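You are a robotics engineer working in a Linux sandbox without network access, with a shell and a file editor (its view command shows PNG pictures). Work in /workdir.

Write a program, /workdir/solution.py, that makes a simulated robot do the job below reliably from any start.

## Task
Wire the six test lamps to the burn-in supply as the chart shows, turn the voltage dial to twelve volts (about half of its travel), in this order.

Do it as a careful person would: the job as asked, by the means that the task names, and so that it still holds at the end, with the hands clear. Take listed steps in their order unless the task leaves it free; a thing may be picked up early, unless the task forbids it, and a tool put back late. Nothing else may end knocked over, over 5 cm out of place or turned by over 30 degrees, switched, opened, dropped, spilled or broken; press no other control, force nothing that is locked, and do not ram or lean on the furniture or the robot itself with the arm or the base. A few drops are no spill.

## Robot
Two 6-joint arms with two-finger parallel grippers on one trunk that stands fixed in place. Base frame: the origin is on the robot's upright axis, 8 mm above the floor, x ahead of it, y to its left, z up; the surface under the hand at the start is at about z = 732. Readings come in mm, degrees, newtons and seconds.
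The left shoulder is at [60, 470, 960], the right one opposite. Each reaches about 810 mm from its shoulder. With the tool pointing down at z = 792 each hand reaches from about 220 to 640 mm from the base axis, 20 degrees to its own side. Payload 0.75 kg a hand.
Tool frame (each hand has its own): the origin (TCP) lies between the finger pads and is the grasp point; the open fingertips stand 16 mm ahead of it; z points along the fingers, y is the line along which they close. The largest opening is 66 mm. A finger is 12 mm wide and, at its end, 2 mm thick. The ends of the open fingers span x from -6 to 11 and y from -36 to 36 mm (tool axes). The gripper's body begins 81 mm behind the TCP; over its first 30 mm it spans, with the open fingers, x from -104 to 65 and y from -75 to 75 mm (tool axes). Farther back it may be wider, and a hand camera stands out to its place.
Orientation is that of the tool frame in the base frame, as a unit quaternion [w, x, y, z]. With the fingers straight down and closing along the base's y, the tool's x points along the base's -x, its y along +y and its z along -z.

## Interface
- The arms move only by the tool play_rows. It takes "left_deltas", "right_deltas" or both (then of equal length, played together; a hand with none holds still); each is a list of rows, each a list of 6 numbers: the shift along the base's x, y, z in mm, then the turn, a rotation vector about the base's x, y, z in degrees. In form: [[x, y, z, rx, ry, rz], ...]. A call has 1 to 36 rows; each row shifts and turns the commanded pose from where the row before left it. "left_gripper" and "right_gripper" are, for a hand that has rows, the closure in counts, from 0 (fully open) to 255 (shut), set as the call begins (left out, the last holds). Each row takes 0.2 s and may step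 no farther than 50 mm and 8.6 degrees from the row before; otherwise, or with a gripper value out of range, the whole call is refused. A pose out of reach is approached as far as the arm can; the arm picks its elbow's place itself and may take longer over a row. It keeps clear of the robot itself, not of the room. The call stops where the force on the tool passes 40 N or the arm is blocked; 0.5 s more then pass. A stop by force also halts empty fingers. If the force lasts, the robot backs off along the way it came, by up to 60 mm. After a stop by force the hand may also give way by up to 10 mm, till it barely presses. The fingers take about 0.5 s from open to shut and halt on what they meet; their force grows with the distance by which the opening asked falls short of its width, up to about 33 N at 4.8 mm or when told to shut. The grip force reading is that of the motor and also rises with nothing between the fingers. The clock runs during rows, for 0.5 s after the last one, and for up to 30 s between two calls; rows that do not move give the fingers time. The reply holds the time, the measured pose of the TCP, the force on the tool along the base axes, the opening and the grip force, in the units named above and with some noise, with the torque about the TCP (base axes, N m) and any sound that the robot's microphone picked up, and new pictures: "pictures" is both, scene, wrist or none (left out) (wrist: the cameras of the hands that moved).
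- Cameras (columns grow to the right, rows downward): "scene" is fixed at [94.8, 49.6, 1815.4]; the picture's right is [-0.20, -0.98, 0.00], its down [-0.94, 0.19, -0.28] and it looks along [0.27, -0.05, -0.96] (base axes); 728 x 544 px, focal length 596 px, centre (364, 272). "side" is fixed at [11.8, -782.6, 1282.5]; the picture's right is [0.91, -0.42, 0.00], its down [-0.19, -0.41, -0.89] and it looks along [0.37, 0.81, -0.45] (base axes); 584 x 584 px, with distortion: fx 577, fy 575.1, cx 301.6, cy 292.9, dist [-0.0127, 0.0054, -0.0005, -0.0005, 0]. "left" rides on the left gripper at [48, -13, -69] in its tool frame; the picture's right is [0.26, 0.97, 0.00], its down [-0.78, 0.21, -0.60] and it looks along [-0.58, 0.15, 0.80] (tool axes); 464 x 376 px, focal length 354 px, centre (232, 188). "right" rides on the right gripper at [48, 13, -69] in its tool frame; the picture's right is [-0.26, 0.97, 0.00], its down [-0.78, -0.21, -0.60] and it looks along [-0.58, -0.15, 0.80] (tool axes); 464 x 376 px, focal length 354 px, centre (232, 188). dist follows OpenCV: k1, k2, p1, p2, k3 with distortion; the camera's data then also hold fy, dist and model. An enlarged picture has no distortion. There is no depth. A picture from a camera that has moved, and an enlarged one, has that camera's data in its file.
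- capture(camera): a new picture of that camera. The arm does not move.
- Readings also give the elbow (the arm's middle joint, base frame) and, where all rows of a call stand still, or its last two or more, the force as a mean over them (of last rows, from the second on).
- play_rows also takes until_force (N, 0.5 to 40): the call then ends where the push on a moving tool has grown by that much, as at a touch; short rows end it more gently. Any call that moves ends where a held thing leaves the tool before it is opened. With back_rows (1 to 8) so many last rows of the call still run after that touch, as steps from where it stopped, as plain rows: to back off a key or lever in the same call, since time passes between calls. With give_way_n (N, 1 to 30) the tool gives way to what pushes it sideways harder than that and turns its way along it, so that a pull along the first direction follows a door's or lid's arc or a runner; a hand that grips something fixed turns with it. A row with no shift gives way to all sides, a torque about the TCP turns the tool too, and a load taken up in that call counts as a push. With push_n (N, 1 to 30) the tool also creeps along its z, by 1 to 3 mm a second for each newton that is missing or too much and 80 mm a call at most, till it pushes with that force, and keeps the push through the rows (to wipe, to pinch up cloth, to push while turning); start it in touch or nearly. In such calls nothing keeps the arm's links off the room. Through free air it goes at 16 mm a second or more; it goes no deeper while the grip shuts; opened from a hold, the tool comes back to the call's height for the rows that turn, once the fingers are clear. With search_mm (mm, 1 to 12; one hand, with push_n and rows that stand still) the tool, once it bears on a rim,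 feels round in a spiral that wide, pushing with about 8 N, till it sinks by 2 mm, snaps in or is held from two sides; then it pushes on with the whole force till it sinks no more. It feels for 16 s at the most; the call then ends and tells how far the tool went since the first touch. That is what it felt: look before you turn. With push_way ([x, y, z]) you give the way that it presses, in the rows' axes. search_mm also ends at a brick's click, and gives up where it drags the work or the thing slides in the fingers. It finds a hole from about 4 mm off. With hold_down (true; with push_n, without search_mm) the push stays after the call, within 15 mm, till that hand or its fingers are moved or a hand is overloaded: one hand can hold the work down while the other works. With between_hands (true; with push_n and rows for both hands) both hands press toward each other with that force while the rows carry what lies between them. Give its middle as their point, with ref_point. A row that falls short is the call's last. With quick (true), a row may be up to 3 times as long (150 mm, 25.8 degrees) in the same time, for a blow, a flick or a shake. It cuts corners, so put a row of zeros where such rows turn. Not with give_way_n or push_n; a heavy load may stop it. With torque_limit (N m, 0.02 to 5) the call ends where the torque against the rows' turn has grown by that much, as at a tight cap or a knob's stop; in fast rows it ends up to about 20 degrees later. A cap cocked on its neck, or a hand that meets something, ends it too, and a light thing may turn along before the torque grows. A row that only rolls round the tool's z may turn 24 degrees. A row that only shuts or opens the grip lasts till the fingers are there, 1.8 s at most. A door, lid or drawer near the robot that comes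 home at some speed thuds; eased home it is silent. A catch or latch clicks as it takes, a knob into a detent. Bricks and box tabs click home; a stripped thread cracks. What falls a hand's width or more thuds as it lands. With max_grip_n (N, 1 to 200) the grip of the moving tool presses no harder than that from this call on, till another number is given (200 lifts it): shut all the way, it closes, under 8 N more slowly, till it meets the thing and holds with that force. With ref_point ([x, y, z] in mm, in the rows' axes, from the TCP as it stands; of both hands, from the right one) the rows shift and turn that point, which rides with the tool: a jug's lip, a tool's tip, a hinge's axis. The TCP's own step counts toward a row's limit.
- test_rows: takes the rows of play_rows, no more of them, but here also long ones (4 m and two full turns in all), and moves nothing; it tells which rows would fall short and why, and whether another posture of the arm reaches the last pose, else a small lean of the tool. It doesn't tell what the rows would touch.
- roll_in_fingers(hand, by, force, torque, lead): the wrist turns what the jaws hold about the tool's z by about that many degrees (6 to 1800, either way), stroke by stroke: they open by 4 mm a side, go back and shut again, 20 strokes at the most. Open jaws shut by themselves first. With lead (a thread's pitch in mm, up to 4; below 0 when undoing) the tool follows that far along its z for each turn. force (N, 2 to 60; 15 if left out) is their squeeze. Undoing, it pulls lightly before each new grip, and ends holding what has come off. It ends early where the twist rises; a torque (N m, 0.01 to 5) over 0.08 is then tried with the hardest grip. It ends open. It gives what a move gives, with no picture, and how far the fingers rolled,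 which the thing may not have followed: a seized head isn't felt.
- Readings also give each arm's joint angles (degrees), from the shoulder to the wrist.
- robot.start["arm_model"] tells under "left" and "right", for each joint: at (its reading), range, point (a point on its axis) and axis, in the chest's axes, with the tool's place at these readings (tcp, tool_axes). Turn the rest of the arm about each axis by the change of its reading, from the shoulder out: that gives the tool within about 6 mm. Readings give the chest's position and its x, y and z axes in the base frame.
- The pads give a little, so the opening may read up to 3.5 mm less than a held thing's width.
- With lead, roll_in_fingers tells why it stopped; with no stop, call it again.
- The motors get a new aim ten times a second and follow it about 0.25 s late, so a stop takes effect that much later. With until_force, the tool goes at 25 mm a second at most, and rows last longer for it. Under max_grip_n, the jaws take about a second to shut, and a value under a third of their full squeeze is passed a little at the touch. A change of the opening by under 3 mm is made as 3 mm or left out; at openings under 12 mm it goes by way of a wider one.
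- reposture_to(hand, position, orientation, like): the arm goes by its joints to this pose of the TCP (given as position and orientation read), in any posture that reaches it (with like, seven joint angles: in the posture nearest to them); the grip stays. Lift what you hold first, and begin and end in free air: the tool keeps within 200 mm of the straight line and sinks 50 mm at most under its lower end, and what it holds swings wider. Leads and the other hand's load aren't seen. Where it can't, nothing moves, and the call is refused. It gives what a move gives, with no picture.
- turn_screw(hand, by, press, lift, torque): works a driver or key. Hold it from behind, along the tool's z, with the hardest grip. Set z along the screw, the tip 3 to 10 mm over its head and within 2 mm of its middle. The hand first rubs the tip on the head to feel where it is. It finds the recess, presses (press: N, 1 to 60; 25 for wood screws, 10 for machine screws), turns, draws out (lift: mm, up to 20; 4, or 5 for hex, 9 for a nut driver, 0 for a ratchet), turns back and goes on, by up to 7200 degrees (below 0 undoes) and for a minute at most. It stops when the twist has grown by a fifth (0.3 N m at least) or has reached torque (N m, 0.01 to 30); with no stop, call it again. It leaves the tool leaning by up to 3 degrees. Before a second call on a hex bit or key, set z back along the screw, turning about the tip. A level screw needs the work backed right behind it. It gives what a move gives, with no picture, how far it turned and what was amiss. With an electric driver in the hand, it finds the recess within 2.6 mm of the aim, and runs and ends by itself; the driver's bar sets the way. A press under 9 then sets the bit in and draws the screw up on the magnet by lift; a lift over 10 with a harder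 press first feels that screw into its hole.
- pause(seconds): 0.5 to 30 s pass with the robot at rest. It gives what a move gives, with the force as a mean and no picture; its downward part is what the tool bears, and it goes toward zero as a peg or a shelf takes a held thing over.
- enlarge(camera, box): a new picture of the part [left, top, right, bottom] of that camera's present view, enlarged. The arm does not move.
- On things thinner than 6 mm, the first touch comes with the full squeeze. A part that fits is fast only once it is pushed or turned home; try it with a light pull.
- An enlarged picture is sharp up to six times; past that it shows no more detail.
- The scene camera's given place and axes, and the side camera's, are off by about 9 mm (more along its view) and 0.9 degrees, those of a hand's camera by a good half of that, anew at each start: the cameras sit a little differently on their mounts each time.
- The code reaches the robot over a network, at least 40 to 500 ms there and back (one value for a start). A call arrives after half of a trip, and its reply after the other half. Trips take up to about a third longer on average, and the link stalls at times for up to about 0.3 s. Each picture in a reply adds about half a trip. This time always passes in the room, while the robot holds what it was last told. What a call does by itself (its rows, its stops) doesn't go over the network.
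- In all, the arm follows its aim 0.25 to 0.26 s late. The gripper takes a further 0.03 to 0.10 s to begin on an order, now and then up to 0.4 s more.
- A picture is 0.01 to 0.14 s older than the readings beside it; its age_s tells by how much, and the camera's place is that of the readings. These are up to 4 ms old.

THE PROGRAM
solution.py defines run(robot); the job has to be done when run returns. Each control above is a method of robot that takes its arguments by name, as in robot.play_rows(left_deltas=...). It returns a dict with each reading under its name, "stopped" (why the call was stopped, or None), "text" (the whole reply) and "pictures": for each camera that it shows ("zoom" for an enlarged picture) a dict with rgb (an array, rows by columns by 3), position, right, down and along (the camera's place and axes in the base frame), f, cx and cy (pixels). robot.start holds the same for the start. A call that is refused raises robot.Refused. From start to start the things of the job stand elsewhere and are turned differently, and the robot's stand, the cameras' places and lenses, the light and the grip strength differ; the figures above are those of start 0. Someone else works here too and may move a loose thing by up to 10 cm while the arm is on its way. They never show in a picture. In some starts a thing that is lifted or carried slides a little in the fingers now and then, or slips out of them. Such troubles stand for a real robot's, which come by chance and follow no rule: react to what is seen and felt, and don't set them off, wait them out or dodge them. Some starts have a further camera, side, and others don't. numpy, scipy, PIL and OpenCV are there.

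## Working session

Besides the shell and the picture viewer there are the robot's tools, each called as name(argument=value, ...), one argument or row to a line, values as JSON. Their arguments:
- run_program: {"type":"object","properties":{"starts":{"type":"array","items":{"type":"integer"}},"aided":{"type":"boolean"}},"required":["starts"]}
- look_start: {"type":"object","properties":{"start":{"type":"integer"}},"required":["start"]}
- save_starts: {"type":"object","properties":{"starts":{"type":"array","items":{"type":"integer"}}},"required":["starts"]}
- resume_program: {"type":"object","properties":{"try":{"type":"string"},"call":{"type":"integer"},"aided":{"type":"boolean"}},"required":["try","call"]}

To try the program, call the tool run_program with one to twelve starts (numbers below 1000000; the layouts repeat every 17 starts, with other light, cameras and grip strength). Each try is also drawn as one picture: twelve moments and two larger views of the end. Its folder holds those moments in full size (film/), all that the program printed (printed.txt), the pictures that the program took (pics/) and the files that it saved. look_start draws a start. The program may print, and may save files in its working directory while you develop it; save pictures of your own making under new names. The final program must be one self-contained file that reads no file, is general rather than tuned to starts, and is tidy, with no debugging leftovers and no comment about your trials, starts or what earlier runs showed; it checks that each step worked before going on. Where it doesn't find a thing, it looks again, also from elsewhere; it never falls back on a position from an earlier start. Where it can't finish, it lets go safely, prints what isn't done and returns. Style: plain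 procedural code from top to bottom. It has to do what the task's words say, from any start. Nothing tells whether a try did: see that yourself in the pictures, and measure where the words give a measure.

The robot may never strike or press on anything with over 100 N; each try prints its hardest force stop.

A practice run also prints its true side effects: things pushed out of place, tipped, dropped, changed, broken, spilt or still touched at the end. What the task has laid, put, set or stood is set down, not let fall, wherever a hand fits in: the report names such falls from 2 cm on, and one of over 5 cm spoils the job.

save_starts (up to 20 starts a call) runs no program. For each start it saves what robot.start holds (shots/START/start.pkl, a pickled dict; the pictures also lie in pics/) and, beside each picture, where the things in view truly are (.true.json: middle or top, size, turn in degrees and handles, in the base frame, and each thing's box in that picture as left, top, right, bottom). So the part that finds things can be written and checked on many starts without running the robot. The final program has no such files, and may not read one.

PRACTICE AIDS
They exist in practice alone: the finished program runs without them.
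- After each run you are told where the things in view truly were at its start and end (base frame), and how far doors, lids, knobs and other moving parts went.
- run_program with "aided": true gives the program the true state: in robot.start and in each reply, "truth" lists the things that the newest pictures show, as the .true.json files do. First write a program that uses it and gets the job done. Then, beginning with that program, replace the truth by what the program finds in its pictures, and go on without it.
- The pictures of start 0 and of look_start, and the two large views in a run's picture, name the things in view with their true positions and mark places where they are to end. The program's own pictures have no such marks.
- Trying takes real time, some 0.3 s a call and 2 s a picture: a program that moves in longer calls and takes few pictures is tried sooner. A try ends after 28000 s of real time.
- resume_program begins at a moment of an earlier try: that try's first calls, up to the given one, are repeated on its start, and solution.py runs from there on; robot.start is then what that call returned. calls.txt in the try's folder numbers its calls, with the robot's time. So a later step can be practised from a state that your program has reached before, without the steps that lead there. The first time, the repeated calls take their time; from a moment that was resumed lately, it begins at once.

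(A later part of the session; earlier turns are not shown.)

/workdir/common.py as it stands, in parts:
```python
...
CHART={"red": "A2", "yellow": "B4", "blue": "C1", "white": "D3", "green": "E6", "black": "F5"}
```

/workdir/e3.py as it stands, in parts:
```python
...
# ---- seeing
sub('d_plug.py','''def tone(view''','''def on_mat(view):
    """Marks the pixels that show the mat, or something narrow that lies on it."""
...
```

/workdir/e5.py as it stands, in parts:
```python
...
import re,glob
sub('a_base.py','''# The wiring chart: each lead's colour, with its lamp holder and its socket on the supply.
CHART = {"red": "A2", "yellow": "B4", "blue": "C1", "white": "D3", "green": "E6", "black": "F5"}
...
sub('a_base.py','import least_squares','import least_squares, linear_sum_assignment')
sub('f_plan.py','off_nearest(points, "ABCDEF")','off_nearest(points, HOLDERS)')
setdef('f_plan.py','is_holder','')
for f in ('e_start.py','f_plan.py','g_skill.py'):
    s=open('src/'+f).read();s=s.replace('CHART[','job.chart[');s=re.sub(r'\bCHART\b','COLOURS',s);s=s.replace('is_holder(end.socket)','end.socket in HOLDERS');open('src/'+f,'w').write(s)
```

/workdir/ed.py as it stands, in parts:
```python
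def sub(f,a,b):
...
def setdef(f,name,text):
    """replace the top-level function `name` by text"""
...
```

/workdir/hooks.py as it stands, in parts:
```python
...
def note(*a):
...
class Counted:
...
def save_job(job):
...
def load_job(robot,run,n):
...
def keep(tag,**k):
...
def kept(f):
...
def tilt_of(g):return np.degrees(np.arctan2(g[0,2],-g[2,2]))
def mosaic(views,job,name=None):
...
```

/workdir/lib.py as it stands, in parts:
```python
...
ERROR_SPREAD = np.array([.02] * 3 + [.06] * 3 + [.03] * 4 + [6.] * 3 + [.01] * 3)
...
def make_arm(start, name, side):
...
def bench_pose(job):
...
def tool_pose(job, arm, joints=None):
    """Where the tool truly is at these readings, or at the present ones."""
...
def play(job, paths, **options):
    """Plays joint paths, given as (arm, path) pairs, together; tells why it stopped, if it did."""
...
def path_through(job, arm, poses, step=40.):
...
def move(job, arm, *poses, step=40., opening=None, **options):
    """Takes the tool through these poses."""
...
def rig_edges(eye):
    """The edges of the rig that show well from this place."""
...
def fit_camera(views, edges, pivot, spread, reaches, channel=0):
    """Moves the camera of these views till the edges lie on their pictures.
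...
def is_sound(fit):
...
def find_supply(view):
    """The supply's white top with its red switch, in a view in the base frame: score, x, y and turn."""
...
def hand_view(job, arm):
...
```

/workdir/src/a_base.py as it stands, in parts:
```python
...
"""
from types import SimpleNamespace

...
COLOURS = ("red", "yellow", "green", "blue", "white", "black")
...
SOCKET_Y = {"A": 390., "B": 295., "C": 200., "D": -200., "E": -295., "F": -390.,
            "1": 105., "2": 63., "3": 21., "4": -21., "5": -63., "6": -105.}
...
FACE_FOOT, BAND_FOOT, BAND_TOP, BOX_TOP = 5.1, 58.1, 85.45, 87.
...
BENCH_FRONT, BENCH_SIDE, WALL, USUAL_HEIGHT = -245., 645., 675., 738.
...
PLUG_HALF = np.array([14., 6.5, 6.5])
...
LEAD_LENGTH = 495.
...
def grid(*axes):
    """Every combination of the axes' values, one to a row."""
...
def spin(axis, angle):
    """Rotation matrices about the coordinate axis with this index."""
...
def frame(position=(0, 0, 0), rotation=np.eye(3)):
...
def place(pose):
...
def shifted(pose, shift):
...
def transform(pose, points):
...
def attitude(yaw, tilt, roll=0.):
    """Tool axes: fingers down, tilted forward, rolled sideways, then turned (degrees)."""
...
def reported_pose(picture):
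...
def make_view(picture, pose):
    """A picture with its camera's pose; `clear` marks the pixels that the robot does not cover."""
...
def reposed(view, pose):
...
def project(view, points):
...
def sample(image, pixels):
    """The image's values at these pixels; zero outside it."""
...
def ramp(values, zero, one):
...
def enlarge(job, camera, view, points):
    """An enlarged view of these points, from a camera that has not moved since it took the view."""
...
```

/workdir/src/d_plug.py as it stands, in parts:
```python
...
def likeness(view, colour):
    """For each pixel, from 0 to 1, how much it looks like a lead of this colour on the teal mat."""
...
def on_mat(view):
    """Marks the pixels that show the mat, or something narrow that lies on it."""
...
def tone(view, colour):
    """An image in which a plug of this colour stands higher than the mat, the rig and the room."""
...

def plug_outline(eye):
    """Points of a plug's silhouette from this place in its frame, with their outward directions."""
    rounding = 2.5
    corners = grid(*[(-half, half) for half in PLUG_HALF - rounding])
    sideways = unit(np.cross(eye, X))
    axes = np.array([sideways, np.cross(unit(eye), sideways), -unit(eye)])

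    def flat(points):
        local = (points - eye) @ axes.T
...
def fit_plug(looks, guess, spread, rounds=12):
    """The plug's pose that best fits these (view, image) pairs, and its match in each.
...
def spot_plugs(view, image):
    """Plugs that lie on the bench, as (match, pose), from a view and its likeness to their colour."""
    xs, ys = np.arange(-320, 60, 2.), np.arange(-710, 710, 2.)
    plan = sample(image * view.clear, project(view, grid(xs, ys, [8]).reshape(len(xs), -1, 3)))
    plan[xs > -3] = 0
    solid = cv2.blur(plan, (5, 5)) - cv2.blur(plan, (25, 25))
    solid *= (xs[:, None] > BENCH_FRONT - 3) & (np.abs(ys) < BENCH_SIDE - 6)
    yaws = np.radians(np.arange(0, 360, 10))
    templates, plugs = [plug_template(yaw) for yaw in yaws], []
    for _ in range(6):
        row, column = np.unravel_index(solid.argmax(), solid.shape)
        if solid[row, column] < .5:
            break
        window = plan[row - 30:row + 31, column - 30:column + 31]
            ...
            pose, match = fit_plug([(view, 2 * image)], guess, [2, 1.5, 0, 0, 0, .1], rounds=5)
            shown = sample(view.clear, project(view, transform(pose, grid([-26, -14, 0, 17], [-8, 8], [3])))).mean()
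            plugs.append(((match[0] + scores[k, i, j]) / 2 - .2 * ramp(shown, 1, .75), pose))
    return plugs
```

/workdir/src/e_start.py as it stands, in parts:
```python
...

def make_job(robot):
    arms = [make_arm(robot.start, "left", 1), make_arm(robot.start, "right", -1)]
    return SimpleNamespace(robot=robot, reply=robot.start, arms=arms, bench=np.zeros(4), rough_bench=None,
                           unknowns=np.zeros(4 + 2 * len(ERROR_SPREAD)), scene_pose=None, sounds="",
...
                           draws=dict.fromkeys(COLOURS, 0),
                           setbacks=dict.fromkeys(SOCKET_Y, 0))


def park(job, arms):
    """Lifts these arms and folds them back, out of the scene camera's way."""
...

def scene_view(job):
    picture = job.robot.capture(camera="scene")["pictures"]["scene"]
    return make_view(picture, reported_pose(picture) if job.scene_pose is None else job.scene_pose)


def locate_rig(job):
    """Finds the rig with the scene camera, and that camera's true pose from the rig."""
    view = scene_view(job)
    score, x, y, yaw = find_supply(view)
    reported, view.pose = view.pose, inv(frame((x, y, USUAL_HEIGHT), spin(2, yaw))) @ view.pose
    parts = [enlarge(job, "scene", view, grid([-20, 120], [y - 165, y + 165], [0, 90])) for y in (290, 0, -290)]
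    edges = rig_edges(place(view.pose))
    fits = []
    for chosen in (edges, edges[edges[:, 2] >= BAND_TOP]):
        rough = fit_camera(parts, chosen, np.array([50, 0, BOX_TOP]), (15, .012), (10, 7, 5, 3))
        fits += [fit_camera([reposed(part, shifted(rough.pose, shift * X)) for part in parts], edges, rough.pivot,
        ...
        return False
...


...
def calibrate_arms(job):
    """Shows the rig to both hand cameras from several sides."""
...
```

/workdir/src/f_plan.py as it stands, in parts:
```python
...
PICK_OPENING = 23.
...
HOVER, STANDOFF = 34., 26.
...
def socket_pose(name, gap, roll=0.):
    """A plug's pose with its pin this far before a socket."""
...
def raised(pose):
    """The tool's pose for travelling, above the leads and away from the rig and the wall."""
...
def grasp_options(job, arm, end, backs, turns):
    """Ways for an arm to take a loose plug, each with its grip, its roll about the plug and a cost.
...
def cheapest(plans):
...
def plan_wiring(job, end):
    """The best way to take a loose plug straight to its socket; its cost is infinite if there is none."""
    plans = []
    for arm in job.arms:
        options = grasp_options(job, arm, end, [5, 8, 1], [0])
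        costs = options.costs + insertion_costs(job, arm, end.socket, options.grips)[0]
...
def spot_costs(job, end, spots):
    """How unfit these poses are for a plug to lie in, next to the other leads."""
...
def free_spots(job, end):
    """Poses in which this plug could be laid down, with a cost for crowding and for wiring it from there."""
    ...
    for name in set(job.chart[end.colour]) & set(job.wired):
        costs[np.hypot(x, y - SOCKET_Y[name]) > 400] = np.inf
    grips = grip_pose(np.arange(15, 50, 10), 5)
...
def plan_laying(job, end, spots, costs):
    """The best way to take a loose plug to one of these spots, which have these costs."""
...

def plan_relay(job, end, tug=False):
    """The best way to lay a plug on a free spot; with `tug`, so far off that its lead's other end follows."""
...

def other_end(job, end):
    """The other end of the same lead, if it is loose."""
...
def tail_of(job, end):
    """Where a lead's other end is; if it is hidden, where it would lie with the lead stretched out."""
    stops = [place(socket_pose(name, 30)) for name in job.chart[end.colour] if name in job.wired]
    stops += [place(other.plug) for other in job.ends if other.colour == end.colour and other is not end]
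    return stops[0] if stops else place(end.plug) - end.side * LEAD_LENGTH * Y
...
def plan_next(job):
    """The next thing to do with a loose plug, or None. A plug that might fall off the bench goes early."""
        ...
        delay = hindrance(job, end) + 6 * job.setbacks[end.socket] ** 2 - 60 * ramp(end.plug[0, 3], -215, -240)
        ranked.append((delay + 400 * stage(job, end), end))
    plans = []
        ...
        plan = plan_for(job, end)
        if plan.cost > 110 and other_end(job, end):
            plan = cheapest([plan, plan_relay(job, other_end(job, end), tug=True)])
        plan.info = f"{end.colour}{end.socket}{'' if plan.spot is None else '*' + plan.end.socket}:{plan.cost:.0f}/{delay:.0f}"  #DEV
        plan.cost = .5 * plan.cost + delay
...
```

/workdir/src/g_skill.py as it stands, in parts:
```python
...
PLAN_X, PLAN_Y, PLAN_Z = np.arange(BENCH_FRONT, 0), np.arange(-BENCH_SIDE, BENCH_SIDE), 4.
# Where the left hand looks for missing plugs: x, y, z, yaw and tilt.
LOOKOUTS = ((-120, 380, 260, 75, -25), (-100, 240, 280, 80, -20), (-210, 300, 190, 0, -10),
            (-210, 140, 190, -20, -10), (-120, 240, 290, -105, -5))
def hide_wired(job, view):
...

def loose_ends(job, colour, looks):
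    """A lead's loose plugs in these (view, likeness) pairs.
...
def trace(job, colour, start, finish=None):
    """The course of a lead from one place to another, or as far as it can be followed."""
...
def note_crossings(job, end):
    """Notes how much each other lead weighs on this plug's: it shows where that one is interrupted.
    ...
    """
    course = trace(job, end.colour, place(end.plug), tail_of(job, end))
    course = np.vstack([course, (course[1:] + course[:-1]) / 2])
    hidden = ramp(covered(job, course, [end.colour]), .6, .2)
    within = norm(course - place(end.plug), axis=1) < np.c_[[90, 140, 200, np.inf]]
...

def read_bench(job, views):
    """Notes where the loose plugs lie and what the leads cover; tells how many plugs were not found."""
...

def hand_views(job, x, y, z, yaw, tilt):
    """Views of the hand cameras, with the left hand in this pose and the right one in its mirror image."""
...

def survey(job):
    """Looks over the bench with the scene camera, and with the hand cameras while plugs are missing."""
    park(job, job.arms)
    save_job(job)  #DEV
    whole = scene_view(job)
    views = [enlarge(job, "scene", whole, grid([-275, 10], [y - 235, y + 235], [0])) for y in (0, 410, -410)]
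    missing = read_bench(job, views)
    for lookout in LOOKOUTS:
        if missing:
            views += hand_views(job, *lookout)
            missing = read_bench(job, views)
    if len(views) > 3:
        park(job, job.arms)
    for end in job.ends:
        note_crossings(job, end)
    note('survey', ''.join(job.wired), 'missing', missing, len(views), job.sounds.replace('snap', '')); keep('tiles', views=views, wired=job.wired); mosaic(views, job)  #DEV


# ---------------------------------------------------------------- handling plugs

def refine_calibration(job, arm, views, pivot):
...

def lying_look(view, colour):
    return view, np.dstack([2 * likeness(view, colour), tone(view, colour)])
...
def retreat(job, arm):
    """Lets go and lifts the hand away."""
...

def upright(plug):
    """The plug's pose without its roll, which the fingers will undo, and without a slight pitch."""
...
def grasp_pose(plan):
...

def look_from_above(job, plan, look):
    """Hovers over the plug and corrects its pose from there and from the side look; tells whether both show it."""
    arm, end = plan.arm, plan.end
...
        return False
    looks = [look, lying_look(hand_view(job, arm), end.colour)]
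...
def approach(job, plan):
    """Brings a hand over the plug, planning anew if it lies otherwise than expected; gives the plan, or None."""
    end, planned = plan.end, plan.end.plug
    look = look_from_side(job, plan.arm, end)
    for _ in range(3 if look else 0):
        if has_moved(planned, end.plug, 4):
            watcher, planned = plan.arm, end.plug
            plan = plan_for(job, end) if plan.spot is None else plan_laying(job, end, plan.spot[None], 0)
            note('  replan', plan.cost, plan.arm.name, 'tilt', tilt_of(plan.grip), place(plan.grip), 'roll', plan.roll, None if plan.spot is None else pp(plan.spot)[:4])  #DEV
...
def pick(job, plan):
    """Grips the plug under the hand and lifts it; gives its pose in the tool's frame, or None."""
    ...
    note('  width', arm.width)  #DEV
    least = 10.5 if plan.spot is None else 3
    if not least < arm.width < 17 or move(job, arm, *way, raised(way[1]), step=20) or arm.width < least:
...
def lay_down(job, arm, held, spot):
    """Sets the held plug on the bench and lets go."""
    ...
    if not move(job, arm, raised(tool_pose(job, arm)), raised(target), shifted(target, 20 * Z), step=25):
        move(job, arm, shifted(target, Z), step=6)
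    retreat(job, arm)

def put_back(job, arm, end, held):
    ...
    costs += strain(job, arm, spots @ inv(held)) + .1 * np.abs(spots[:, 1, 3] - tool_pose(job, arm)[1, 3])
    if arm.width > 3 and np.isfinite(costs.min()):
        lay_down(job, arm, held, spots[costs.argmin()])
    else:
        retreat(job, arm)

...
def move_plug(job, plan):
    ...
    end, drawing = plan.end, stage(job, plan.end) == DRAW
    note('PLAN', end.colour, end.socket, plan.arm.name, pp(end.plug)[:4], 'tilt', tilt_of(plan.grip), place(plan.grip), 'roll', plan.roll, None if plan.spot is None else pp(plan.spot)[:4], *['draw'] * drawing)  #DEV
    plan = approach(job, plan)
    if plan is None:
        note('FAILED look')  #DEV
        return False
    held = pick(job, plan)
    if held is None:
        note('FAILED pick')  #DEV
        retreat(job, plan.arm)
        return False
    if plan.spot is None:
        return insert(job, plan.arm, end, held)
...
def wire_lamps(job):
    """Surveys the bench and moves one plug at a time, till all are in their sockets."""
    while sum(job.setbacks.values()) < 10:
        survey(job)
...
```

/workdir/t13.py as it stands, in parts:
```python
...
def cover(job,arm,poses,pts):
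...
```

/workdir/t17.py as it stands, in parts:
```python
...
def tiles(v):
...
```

```bash
cd /workdir && cat > e7.py <<'E'
from ed import *
# ---- start
setdef('e_start.py','make_job','''
def make_job(robot):
    """All that the program learns. `bench` is the bench frame's place and turn, at first a mere guess."""
    arms = [make_arm(robot.start, "left", 1), make_arm(robot.start, "right", -1)]
    return SimpleNamespace(robot=robot, reply=robot.start, arms=arms, sounds="", scene_pose=None, rough_bench=None,
                           bench=np.array([500, 0, USUAL_HEIGHT, 0]), unknowns=np.zeros(4 + 2 * len(ERROR_SPREAD)),
                           chart={}, wired={}, ends=[], cover={}, phantoms={colour: [] for colour in COLOURS},
                           draws=Counter(), setbacks=Counter(), misses=Counter())
''')
sub('a_base.py','from types import','from collections import Counter\nfrom types import')
setdef('e_start.py','scene_view','''
def scene_view(job):
    park(job, job.arms)
    picture = job.robot.capture(camera="scene")["pictures"]["scene"]
    reported = inv(bench_pose(job)) @ reported_pose(picture)
    return make_view(picture, reported if job.scene_pose is None else job.scene_pose)


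def hand_views(job, x, y, z, yaw, tilt):
    """Views of the hand cameras, with the left hand in this pose and the right one in its mirror image."""
    poses = [frame((x, arm.side * y, z), attitude(arm.side * yaw, tilt)) for arm in job.arms]
    play(job, [(arm, path_through(job, arm, [pose])) for arm, pose in zip(job.arms, poses)],
         left_gripper=0, right_gripper=0)
    return [hand_view(job, arm) for arm in job.arms]
''')
setdef('g_skill.py','hand_views','')
setdef('e_start.py','locate_rig','''
def fit_scene(job):
    """Finds the scene camera's true pose from the edges of the rig; tells whether they fit."""
    view = scene_view(job)
    parts = [enlarge(job, "scene", view, grid([-20, 120], [y - 165, y + 165], [0, 90])) for y in (290, 0, -290)]
    edges, fits = rig_edges(place(view.pose)), []
    for offset in grid([0, -18, 18], [0, -18, 18], [0]):
        for chosen in (edges, edges[edges[:, 2] >= BAND_TOP]):
            rough = fit_camera([reposed(part, shifted(view.pose, offset)) for part in parts], chosen,
                               np.array([50, 0, BOX_TOP]), (15, .012), (10, 7, 5, 3))
            fits += [fit_camera([reposed(part, shifted(rough.pose, shift * X)) for part in parts], edges,
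                                rough.pivot, (15, .008), (2, 2, 2)) for shift in (-4, 0, 4)]
    fit = max(fits, key=lambda fit: fit.agreeing * ramp((view.pose @ inv(fit.pose))[2, 2], .995, .999))
    note('scene', fit.agreeing, fit.found, np.degrees(np.arccos((view.pose @ inv(fit.pose))[2, 2])))  #DEV
    if is_sound(fit) and fit.agreeing > 150:
        job.scene_pose = fit.pose
    return job.scene_pose is not None
''')
open('src/e_start.py','a').write('''

def guess_bench(job, views):
    """Puts the bench frame where these views show the supply; tells whether they do."""
    score, x, y, yaw = max(find_supply(reposed(view, bench_pose(job) @ view.pose)) for view in views)
    note('supply', score, x, y, yaw)  #DEV
    if score > .55:
        job.bench = job.rough_bench = np.array([x, y, USUAL_HEIGHT, yaw])
    return score > .55


def locate_rig(job):
    """Finds the rig, with the hand cameras if the scene camera fails, and calibrates cameras and arms on it."""
    first_guess = job.bench
    if guess_bench(job, [scene_view(job)]) and fit_scene(job) and calibrate_arms(job):
        return True
    job.bench = first_guess
    return guess_bench(job, hand_views(job, -200, 170, 390, -30, -10)) and calibrate_arms(job) and fit_scene(job)
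''')
sub('h_dial.py','''        park(job, job.arms)
''','')
# ---- survey
setdef('g_skill.py','loose_ends','''
def loose_end(colour, plug, match, eye):
    """A plug as seen from some place. `inset` is how far from it its cable is taken instead."""
    return SimpleNamespace(colour=colour, plug=plug, match=match, eye=eye, inset=0)


def assign(job, end, name):
    """Gives a loose end its socket, and the side (1 left, -1 right) toward which it leads out."""
    end.socket, end.side = name, 1 if name == max(job.chart[end.colour], key=SOCKET_Y.get) else -1
    return end


def check_sockets(job, tiles):
    """Strikes off the wired sockets whose plug is not home; gives the plugs that sit loose in their sockets."""
    loose = []
    for colour in COLOURS:
        for name in job.chart[colour]:
            view, home = tiles[round(SOCKET_Y[name] / TILE_PITCH)], socket_pose(name, -10)
            plug, match = fit_plug([plug_look(view, colour)], home, [5, 1.5, 0, 0, 0, 0], rounds=4)
            if shown_share(view, home) > .99 and (match[0] < .28 or plug[0, 3] < home[0, 3] - 5.5):
                if name in job.wired: note('UNSEATED', name, match, plug[0, 3])  #DEV
                job.wired.pop(name, None)
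            if match[0] > .42 and name not in job.wired:
                note('LOOSE IN', name, match, plug[0, 3])  #DEV
                loose.append(loose_end(colour, plug, match[0] + .3, place(view.pose)))
    return loose


def likely_ends(job, colour, found):
    """Picks a lead's loose plugs from those found. A place where a close look has shown none is trusted less."""
    for end in found:
        end.trust = end.match - .15 * ramp(end.plug[0, 3] - BENCH_FRONT, 5, -5)
        end.trust -= .12 * sum(norm(place(end.plug) - point) < 25 for point in job.phantoms[colour])
    names = [name for name in sorted(job.chart[colour], key=SOCKET_Y.get) if name not in job.wired]
    ends = []
    for end in sorted(found, key=lambda end: -end.trust):
        apart = all(40 < norm(place(end.plug) - place(other.plug)) < LEAD_LENGTH + 35 for other in ends)
        if end.trust > .58 and apart and len(ends) < len(names):
            ends.append(end)
            if end.trust < .72: note('weak', colour, end.trust, pp(end.plug)[:4])  #DEV
    if len(ends) == 1 < len(names) and (job.cover[colour] > .5).sum(0) @ (ends[0].plug[1, 3] - PLAN_Y) > 0:
        names = names[1:]
    return [assign(job, end, name) for end, name in zip(sorted(ends, key=lambda end: end.plug[1, 3]), names)]
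''')
setdef('g_skill.py','read_bench','''
def read_bench(job, views, in_sockets):
    """Notes where the loose plugs lie and what the leads cover; gives the sockets whose plug was not found."""
    points = grid(PLAN_X, PLAN_Y, [PLAN_Z]).reshape(len(PLAN_X), -1, 3)
    pixels = [project(hide_wired(job, view), points) for view in views]
    first_clear = np.argmax([sample(view.clear, at) > .99 for view, at in zip(views, pixels)], 0)
    job.ends = []
    for colour in COLOURS:
        images = [likeness(view, colour) * (on_mat(view) if colour in ("black", "white") else 1) for view in views]
        job.cover[colour] = np.choose(first_clear, [sample(image * view.clear, at)
                                                    for view, image, at in zip(views, images, pixels)])
        found = [loose_end(colour, plug, match, place(view.pose))
                 for view, image in zip(views, images) for match, plug in spot_plugs(view, image)]
        job.ends += likely_ends(job, colour, found + [end for end in in_sockets if end.colour == colour])
    return set(SOCKET_Y) - set(job.wired) - {end.socket for end in job.ends}


def guess_hidden(job, missing):
    """Takes a plug that does not show to lie where its cable is last seen, going from the lead's other end."""
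    for colour in COLOURS:
        names = missing & set(job.chart[colour])
        if len(names) == 1:
            end = assign(job, loose_end(colour, None, 0, place(job.scene_pose)), names.pop())
            course = trace(job, colour, tail_of(job, end))[::-1]
            if len(course) > 30:
                end.plug = shifted(pose_along(course, 7), (PLUG_HALF[2] - PLAN_Z) * Z)
                job.ends.append(end)
                note('traced', colour, end.socket, len(course), pp(end.plug)[:4])  #DEV
''')
setdef('g_skill.py','survey','''
def survey(job):
    """Looks over the bench with the scene camera, and with the hand cameras while plugs are missing."""
    whole = scene_view(job)
    save_job(job)  #DEV
    views = [enlarge(job, "scene", whole, grid([-275, 10], [y - 235, y + 235], [0]))
             for y in (0, TILE_PITCH, -TILE_PITCH)]
    in_sockets = check_sockets(job, views)
    missing = read_bench(job, views, in_sockets)
    for lookout in LOOKOUTS:
        if missing:
            views += hand_views(job, *lookout)
            missing = read_bench(job, views, in_sockets)
    if len(views) > 3:
        park(job, job.arms)
    guess_hidden(job, missing)
    for end in job.ends:
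        note_crossings(job, end)
    note('survey', ''.join(job.wired), 'missing', len(missing), len(views), job.sounds.replace('snap', '')); keep('tiles', views=views, wired=job.wired); mosaic(views, job)  #DEV
''')
sub('g_skill.py','''# Where the left hand looks''','''TILE_PITCH = 410.
# Where the left hand looks''')
sub('g_skill.py','''    course = trace(job, end.colour, place(end.plug), tail_of(job, end))
    course = np.vstack([course, (course[1:] + course[:-1]) / 2])
''','''    end.course = trace(job, end.colour, place(end.plug), tail_of(job, end))
    course = np.vstack([end.course, (end.course[1:] + end.course[:-1]) / 2])
''')
setdef('g_skill.py','lying_look','')
s=open('src/g_skill.py').read().replace('lying_look','plug_look');open('src/g_skill.py','w').write(s)
sub('d_plug.py','''def plug_outline(''','''def plug_look(view, colour):
    return view, np.dstack([2 * likeness(view, colour), tone(view, colour)])


def shown_share(view, plug):
    return sample(view.clear, project(view, transform(plug, grid([-26, -14, 0, 14], [-8, 8], [3])))).mean()


def plug_outline(''')
sub('d_plug.py','''            shown = sample(view.clear, project(view, transform(pose, grid([-26, -14, 0, 17], [-8, 8], [3])))).mean()
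''','')
sub('d_plug.py','ramp(shown, 1, .75)','ramp(shown_share(view, pose), 1, .75)')
# ---- planning
sub('f_plan.py','> 400] = np.inf','> 400 - end.inset] = np.inf')
setdef('f_plan.py','plan_relay','''
def plan_relay(job, end):
    """The best way to lay a plug on a free spot."""
    spots, costs = free_spots(job, end)
    return plan_laying(job, end, spots, costs + .03 * norm(place(spots) - place(end.plug), axis=1) + 30)


def pose_along(course, index):
    """A pose on a cable's course that points toward its start."""
    way = course[index - 6] - course[index + 6]
    return frame(course[index - 2:index + 3].mean(0), spin(2, np.arctan2(way[1], way[0])))


def plan_tugs(job, end):
    """Ways to draw a plug that cannot be taken into the open, by the lead's other end or by its cable."""
    holds = [SimpleNamespace(**{**vars(end), "plug": pose_along(end.course, index), "inset": 2.2 * index})
             for index in range(22, min(len(end.course) - 15, 110), 12)]
    shuffle = np.random.default_rng(job.setbacks[end.socket])
    plans = []
    for hold in other_ends(job, end) + holds:
        spots, costs = free_spots(job, hold)
        pulls = norm(place(spots) - place(end.plug), axis=1) - norm(place(hold.plug) - place(end.plug))
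        costs += 50 + 60 * ramp(pulls, 80, 30) + .03 * np.abs(pulls) + 8 * job.misses[end.colour] * shuffle.random()
        if hold.inset:
            costs += .15 * hold.inset + 3 * spot_costs(job, hold, hold.plug[None])
        plans.append(plan_laying(job, hold, spots, np.where(pulls > 25, costs, np.inf)))
    return plans
''')
setdef('f_plan.py','other_end','''
def other_ends(job, end):
    """The other end of the same lead, if it is loose."""
    return [other for other in job.ends if other.colour == end.colour and other.socket != end.socket]
''')
sub('f_plan.py','for other in job.ends if other.colour == end.colour and other is not end]','for other in other_ends(job, end)]')
sub('f_plan.py','''        if plan.cost > 110 and other_end(job, end):
            plan = cheapest([plan, plan_relay(job, other_end(job, end), tug=True)])
''','''        plan.cost += 55 * (job.misses[end.colour] % 4)
        if plan.cost > 110:
            plan = cheapest([plan] + plan_tugs(job, end))
''')
sub('f_plan.py','ranked.append((delay + 400','ranked.append((delay + 200 * (end.match == 0) + 400')
sub('f_plan.py','''    plans = []
    for arm in job.arms:
        options = grasp_options(job, arm, end, [5, 9''','''    plans, chosen = [], np.argsort(costs)[:250]
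    spots, costs = spots[chosen], costs[chosen]
    for arm in job.arms:
        options = grasp_options(job, arm, end, [5, 9''')
# ---- skills
sub('g_skill.py','plan.spot[None], 0)','plan.spot[None], np.zeros(1))')
sub('g_skill.py','''def look_from_above(''','''def hover(job, plan):
    """Brings the open fingers over what they are to take; tells whether they got there."""
    above = grasp_pose(plan) @ frame(-HOVER * Z)
    return not move(job, plan.arm, raised(tool_pose(job, plan.arm)), raised(above), above, opening=PICK_OPENING + 6)


def look_from_above(''')
sub('g_skill.py','''    above = grasp_pose(plan) @ frame(-HOVER * Z)
    if move(job, arm, raised(tool_pose(job, arm)), raised(above), above, opening=PICK_OPENING + 6):
''','''    if not hover(job, plan):
''')
sub('g_skill.py','''    end, planned = plan.end, plan.end.plug
''','''    end, planned = plan.end, plan.end.plug
    if end.inset:
        return plan if hover(job, plan) else None
''')
sub('g_skill.py','least = 10.5 if plan.spot is None else 3','least = 10.5 if plan.spot is None else 1.5')
sub('g_skill.py','''def upright(''','''def let_go(job, arm):
    """Lowers whatever the hand holds up to the bench, and leaves it there."""
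    if 1.5 < arm.width < 17 and tool_pose(job, arm)[2, 3] > 22:
        pose = raised(tool_pose(job, arm))
        move(job, arm, pose, shifted(pose, (9 - pose[2, 3]) * Z), step=12)
    retreat(job, arm)


def upright(''')
sub('g_skill.py','''        move(job, arm, shifted(target, Z), step=6)
    retreat(job, arm)''','''        move(job, arm, shifted(target, Z), step=6)
    let_go(job, arm)''')
sub('g_skill.py','''    if arm.width > 3 and np.isfinite(costs.min()):
        lay_down(job, arm, held, spots[costs.argmin()])
    else:
        retreat(job, arm)''','''    if arm.width > 1.5 and np.isfinite(costs.min()):
        lay_down(job, arm, held, spots[costs.argmin()])
    else:
        let_go(job, arm)''')
sub('g_skill.py','''    plan = approach(job, plan)
    if plan is None:
        note('FAILED look')  #DEV
        return False
    held = pick(job, plan)
    if held is None:
        note('FAILED pick')  #DEV
        retreat(job, plan.arm)
        return False
''','''    job.misses[end.colour] += 1
    plan = approach(job, plan)
    if plan is None:
        note('FAILED look')  #DEV
        return False
    held = pick(job, plan)
    if held is None:
        note('FAILED pick')  #DEV
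        let_go(job, plan.arm)
        return False
    job.misses[end.colour] = 0
''')
sub('g_skill.py',"*['draw'] * drawing)","*['draw'] * drawing, *['cable'] * (end.inset > 0), *['rev'] * int(plan.grip[1, 1] < 0))")
sub('g_skill.py','values()) < 10','values()) < 30')
open('src/z_run.py','w').write('''

# ---------------------------------------------------------------- the job

def run(robot):
    robot = Counted(robot)  #DEV
    job = make_job(robot)
    steps = [(locate_rig, "finding the supply"), (read_chart, "reading the chart"),
             (wire_lamps, "wiring the lamps"), (set_dial, "setting the dial to twelve volts")]
    try:
        while steps and steps[0][0](job):
            steps.pop(0)
    except robot.Refused as refusal:
        print("A move was refused:", refusal)
        for arm in job.arms:
            let_go(job, arm)
    park(job, job.arms)
    print(''.join(job.wired), sum(job.setbacks.values()), job.sounds.replace('snap', ''))  #DEV
    if steps:
        print("Not done:", ", ".join(words for _, words in steps))
        print("Sockets without their plug:", " ".join(name for name in SOCKET_Y if name not in job.wired) or "none")
    else:
        print("The six lamps are wired as the chart shows, and the dial stands at twelve volts.")
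''')
E
python e7.py && python build.py empty.py && cat sm.py && cat > t15.py <<'E'
from common import *
import sys,time,lib
def states(r,only=None):
    for f in sorted(glob.glob(f'runs/{r}/kept/*tiles*')):
        n=int(os.path.basename(f)[:4])
        if only and n not in only:continue
        m=max(x for x in (int(os.path.basename(g)[:-4]) for g in glob.glob(f'runs/{r}/jobs/*.pkl')) if x<=n)
        job=load_job(None,r,m)
        if not hasattr(job,'chart'):job.phantoms={c:[] for c in CHART};job.chart=CHART;job.misses=Counter()
        yield n,job,kept(f)['views']
def resurvey(job,views):
    for v in views[:3]:v.clear[:]=1
    m=read_bench(job,views,check_sockets(job,views[:3]));guess_hidden(job,m)
    for e in job.ends:note_crossings(job,e)
def show(p):
    print(None) if p is None else note('PLAN %.0f'%p.cost,p.end.colour,p.end.socket,p.end.inset,p.arm.name,pp(p.end.plug)[:4],'tilt',tilt_of(p.grip),place(p.grip),'roll',p.roll,None if p.spot is None else pp(p.spot)[:4])
if __name__=='__main__':
  for a in sys.argv[1:]:
    r,*ns=a.split(':')
    for n,job,views in states(r,[int(x) for x in ns]):
        print('==',r,n);t=time.time();resurvey(job,views);t1=time.time();p=plan_next(job);show(p);print('%.1f %.1f'%(t1-t,time.time()-t1))
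        if p and os.environ.get('M'):job.misses[p.end.colour]=2;t=time.time();show(plan_next(job));print('%.1f'%(time.time()-t))
E
M=1 python t15.py 016_start46:356:598:809 016_start35:168:502 016_start41:40 016_start39:28:619
```

```text
"""sm.py [-a] RUN...: one line per plug move (only troubled ones unless -a)"""
import sys,re,glob
al='-a' in sys.argv
runs=[r.split('/')[1] for a in sys.argv[1:] if a!='-a' for r in sorted(glob.glob(f'runs/{a}' if '_' in a else f'runs/{a}_*'),key=lambda s:int(s.split('start')[1]))]
for run in runs:
    out=''
    for l in open(f'runs/{run}/notes.txt'):
        w=l.split();v=[float(x) for x in re.findall(r'-?\d+\.\d*|inf',l[l.index(']'):])]
        if w[1]=='survey' and 'missing 0' not in l:out+='\n!'+l.strip()
        if w[1]=='PLAN':out+=f"\n{w[0]} {w[2][:3]}{w[3]}{w[4][0]}{'' if w[-1]=='None' else '>' if w[-1]=='draw' else '*!'} ({v[0]:.0f},{v[1]:.0f},{v[3]:.0f}) t{v[4]:.0f} r{w[w.index('roll')+1]}"
        if w[1]=='side':out+=f" s{max(v[:5]):.0f}({v[5]:.0f},{v[6]:.0f},{v[7]:.0f})"
        if w[1]=='replan':out+=f" re{v[0]:.0f}{w[3][0]}{'' if w[-1]=='None' else '*!'}"
        if w[1]=='both':out+=f" b{v[0]:.0f},{v[1]:.0f}(z{v[8]:.0f} p{v[6]:.0f})"
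        if w[1]=='at':out+=f" at({v[0]:.0f},{v[1]:.0f},{v[2]:.0f})"
        if w[1]=='width':out+=f" w{v[0]:.1f}"
        if w[1]=='insert':out+=f" |c{v[0]:.0f} r{w[3]} e{v[1]:.0f}"
        if w[1]=='own':out+=f" m{v[-7]:.0f}({v[-6]:.0f},{v[-4]:.0f},p{v[-2]:.0f})"
        if w[1]=='stir':out+='~'
        if w[1]=='pin':last=v
        if w[1]=='pin' and 'snap' in l:out+=f" S{v[9]:.0f}"
        if w[1]=='STOPPED':out+=' X!'
        if w[1] in('FAILED','no','gave','check','search','REFUSED','stray'):out+=' !'+' '.join(w[1:])
    print('==',run)
    for l in out.split('\n'):
        if l and (al or '!' in l or l.count('|')>1):print(l.replace('!',''))
== 016_start46 356
traced blue C 228 [-76.2 533. 6.5 76. ]
ranks yellow4:9/489
PLAN 494 yellow 4 0 left [-202.9 28. 6.5 -94.1] tilt 20.00 [-3.8 0. -3.3] roll 0 None
2.6 0.1
ranks yellow4*4:99/489 white3:20/516
PLAN 526 white 3 0 right [-114.3 -26. 6.5 76.2] tilt 25.00 [ 0.5 0. -3.1] roll 0 None
10.7
== 016_start46 598
ranks greenE:2/850
PLAN 851 green E 0 right [-102.9 -538.7 6.5 -82.5] tilt 20.00 [-3.7 0. -3.6] roll 0 None
1.8 0.1
ranks greenE*E:73/850
PLAN 886 green E 74.80 right [-112.6 -471. 4. -76. ] tilt 20.00 [-3.7 0. -3.6] roll 0 [-105. -380. 6.5 -60. ]
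9.0
== 016_start46 809
traced black F 185 [ -53. -217. 6.5 -4.8]
ranks blackF:30/1384
PLAN 1399 black F 0 right [ -53. -217. 6.5 -4.8] tilt 30.00 [-5.5 0. 0.8] roll 0 None
2.2 0.1
ranks blackF*F:131/1384
PLAN 1450 black F 48.40 right [ -97. -209.8 4. -14. ] tilt 20.00 [ 3.3 0. -3.6] roll 0 [-105. -340. 6.5 -60. ]
9.4
== 016_start35 168
traced red 2 259 [ -67. -109. 6.5 -80.5]
traced green E 210 [-173.8 -485. 6.5 -94.8]
ranks redA*A:21/0
PLAN 11 red A 0 left [-116.6 392.5 6.5 93.4] tilt 10.00 [-4.5 0. -2.8] roll 0 [-105. 550. 6.5 93.3]
5.1 0.4
ranks redA*2:130/0 blueC*C:16/33
PLAN 41 blue C 0 left [-57. 276.5 6.5 114.2] tilt 10.00 [-4.2 0. -4.4] roll -14 [-65. 570. 6.5 91.1]
9.9
== 016_start35 502
ranks red2:40/400
PLAN 420 red 2 0 left [-50.9 91.2 6.5 -66.7] tilt 20.00 [-1. 0. 0.] roll 35 None
2.3 0.1
ranks red2:150/400
PLAN 475 red 2 0 left [-50.9 91.2 6.5 -66.7] tilt 20.00 [-1. 0. 0.] roll 35 None
10.4
== 016_start41 40
traced red 2 260 [-122.6 -205. 6.5 -71.6]
ranks yellowB*B:21/0 greenE*E:22/0 blueC*C:42/0 whiteD*D:7/0 blackF*F:25/0
PLAN 3 white D 0 right [-164.3 -392.7 6.5 -90.1] tilt 20.00 [-3.7 0. -3.5] roll 0 [-175. -530. 6.5 -91. ]
5.6 2.1
ranks yellowB*B:21/0 greenE*E:22/0 blueC*C:42/0 whiteD*3:73/0 blackF*F:25/0
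PLAN 10 yellow B 0 left [-200.7 143.3 6.5 87.5] tilt 10.00 [-4.7 0. -1.4] roll 0 [-165. 530. 6.5 86.5]
12.1
== 016_start39 619
ranks blue1*1:84/400
PLAN 442 blue 1 0 left [ -9.6 130.6 6.5 -84.7] tilt 10.00 [-19.2 0. -4.4] roll 35 [-105. 100. 6.5 -60. ]
2.0 1.3
ranks blue1*1:111/400
PLAN 455 blue 1 101.20 left [-13. 223. 4. -85.2] tilt 25.00 [-7.5 0. -3.1] roll 35 [-185. 180. 6.5 -90. ]
11.5
```

```bash
cd /workdir && ls && wc -l src/*.py && cat sm.py
```

```text
__pycache__
build.py
cal.pkl
cal2.pkl
common.py
crop.py
dev.py
dm.py
drawn
e.py
e1.py
e2.py
e3.py
e4.py
e5.py
e6.py
e7.py
ed.py
empty.py
hooks.py
jobs.pkl
kin.py
lib.py
mont.py
notes.py
o1.txt
o2.txt
pf.py
pics
pins.py
pins2.py
pl.py
runs
servo.py
shots
sm.py
solution.py
src
src_012
src_015
src_016
start0
t1.py
t10.py
t11.py
t12.py
t13.py
t14.py
t15.py
t16.py
t17.py
t18.py
t19.py
t2.py
t20.py
t3.py
t4.py
t5.py
t6.py
t7.py
t8.py
t9.py
tiles.pkl
tr.py
v
vis.py
x1.py
x2.py
x3.py
x4.py
  160 src/a_base.py
  206 src/b_arm.py
  219 src/c_rig.py
  148 src/d_plug.py
  121 src/e_start.py
   82 src/e_zchart.py
  329 src/f_plan.py
  495 src/g_skill.py
   71 src/h_dial.py
   23 src/z_run.py
 1854 total
"""sm.py [-a] RUN...: one line per plug move (only troubled ones unless -a)"""
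import sys,re,glob
al='-a' in sys.argv
runs=[r.split('/')[1] for a in sys.argv[1:] if a!='-a' for r in sorted(glob.glob(f'runs/{a}' if '_' in a else f'runs/{a}_*'),key=lambda s:int(s.split('start')[1]))]
for run in runs:
    out=''
    for l in open(f'runs/{run}/notes.txt'):
        w=l.split();v=[float(x) for x in re.findall(r'-?\d+\.\d*|inf',l[l.index(']'):])]
        if w[1]=='survey' and 'missing 0' not in l:out+='\n!'+l.strip()
        if w[1]=='PLAN':out+=f"\n{w[0]} {w[2][:3]}{w[3]}{w[4][0]}{'' if w[-1]=='None' else '>' if w[-1]=='draw' else '*!'} ({v[0]:.0f},{v[1]:.0f},{v[3]:.0f}) t{v[4]:.0f} r{w[w.index('roll')+1]}"
        if w[1]=='side':out+=f" s{max(v[:5]):.0f}({v[5]:.0f},{v[6]:.0f},{v[7]:.0f})"
        if w[1]=='replan':out+=f" re{v[0]:.0f}{w[3][0]}{'' if w[-1]=='None' else '*!'}"
        if w[1]=='both':out+=f" b{v[0]:.0f},{v[1]:.0f}(z{v[8]:.0f} p{v[6]:.0f})"
        if w[1]=='at':out+=f" at({v[0]:.0f},{v[1]:.0f},{v[2]:.0f})"
        if w[1]=='width':out+=f" w{v[0]:.1f}"
        if w[1]=='insert':out+=f" |c{v[0]:.0f} r{w[3]} e{v[1]:.0f}"
        if w[1]=='own':out+=f" m{v[-7]:.0f}({v[-6]:.0f},{v[-4]:.0f},p{v[-2]:.0f})"
        if w[1]=='stir':out+='~'
        if w[1]=='pin':last=v
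        if w[1]=='pin' and 'snap' in l:out+=f" S{v[9]:.0f}"
        if w[1]=='STOPPED':out+=' X!'
        if w[1] in('FAILED','no','gave','check','search','REFUSED','stray'):out+=' !'+' '.join(w[1:])
    print('==',run)
    for l in out.split('\n'):
        if l and (al or '!' in l or l.count('|')>1):print(l.replace('!',''))
```

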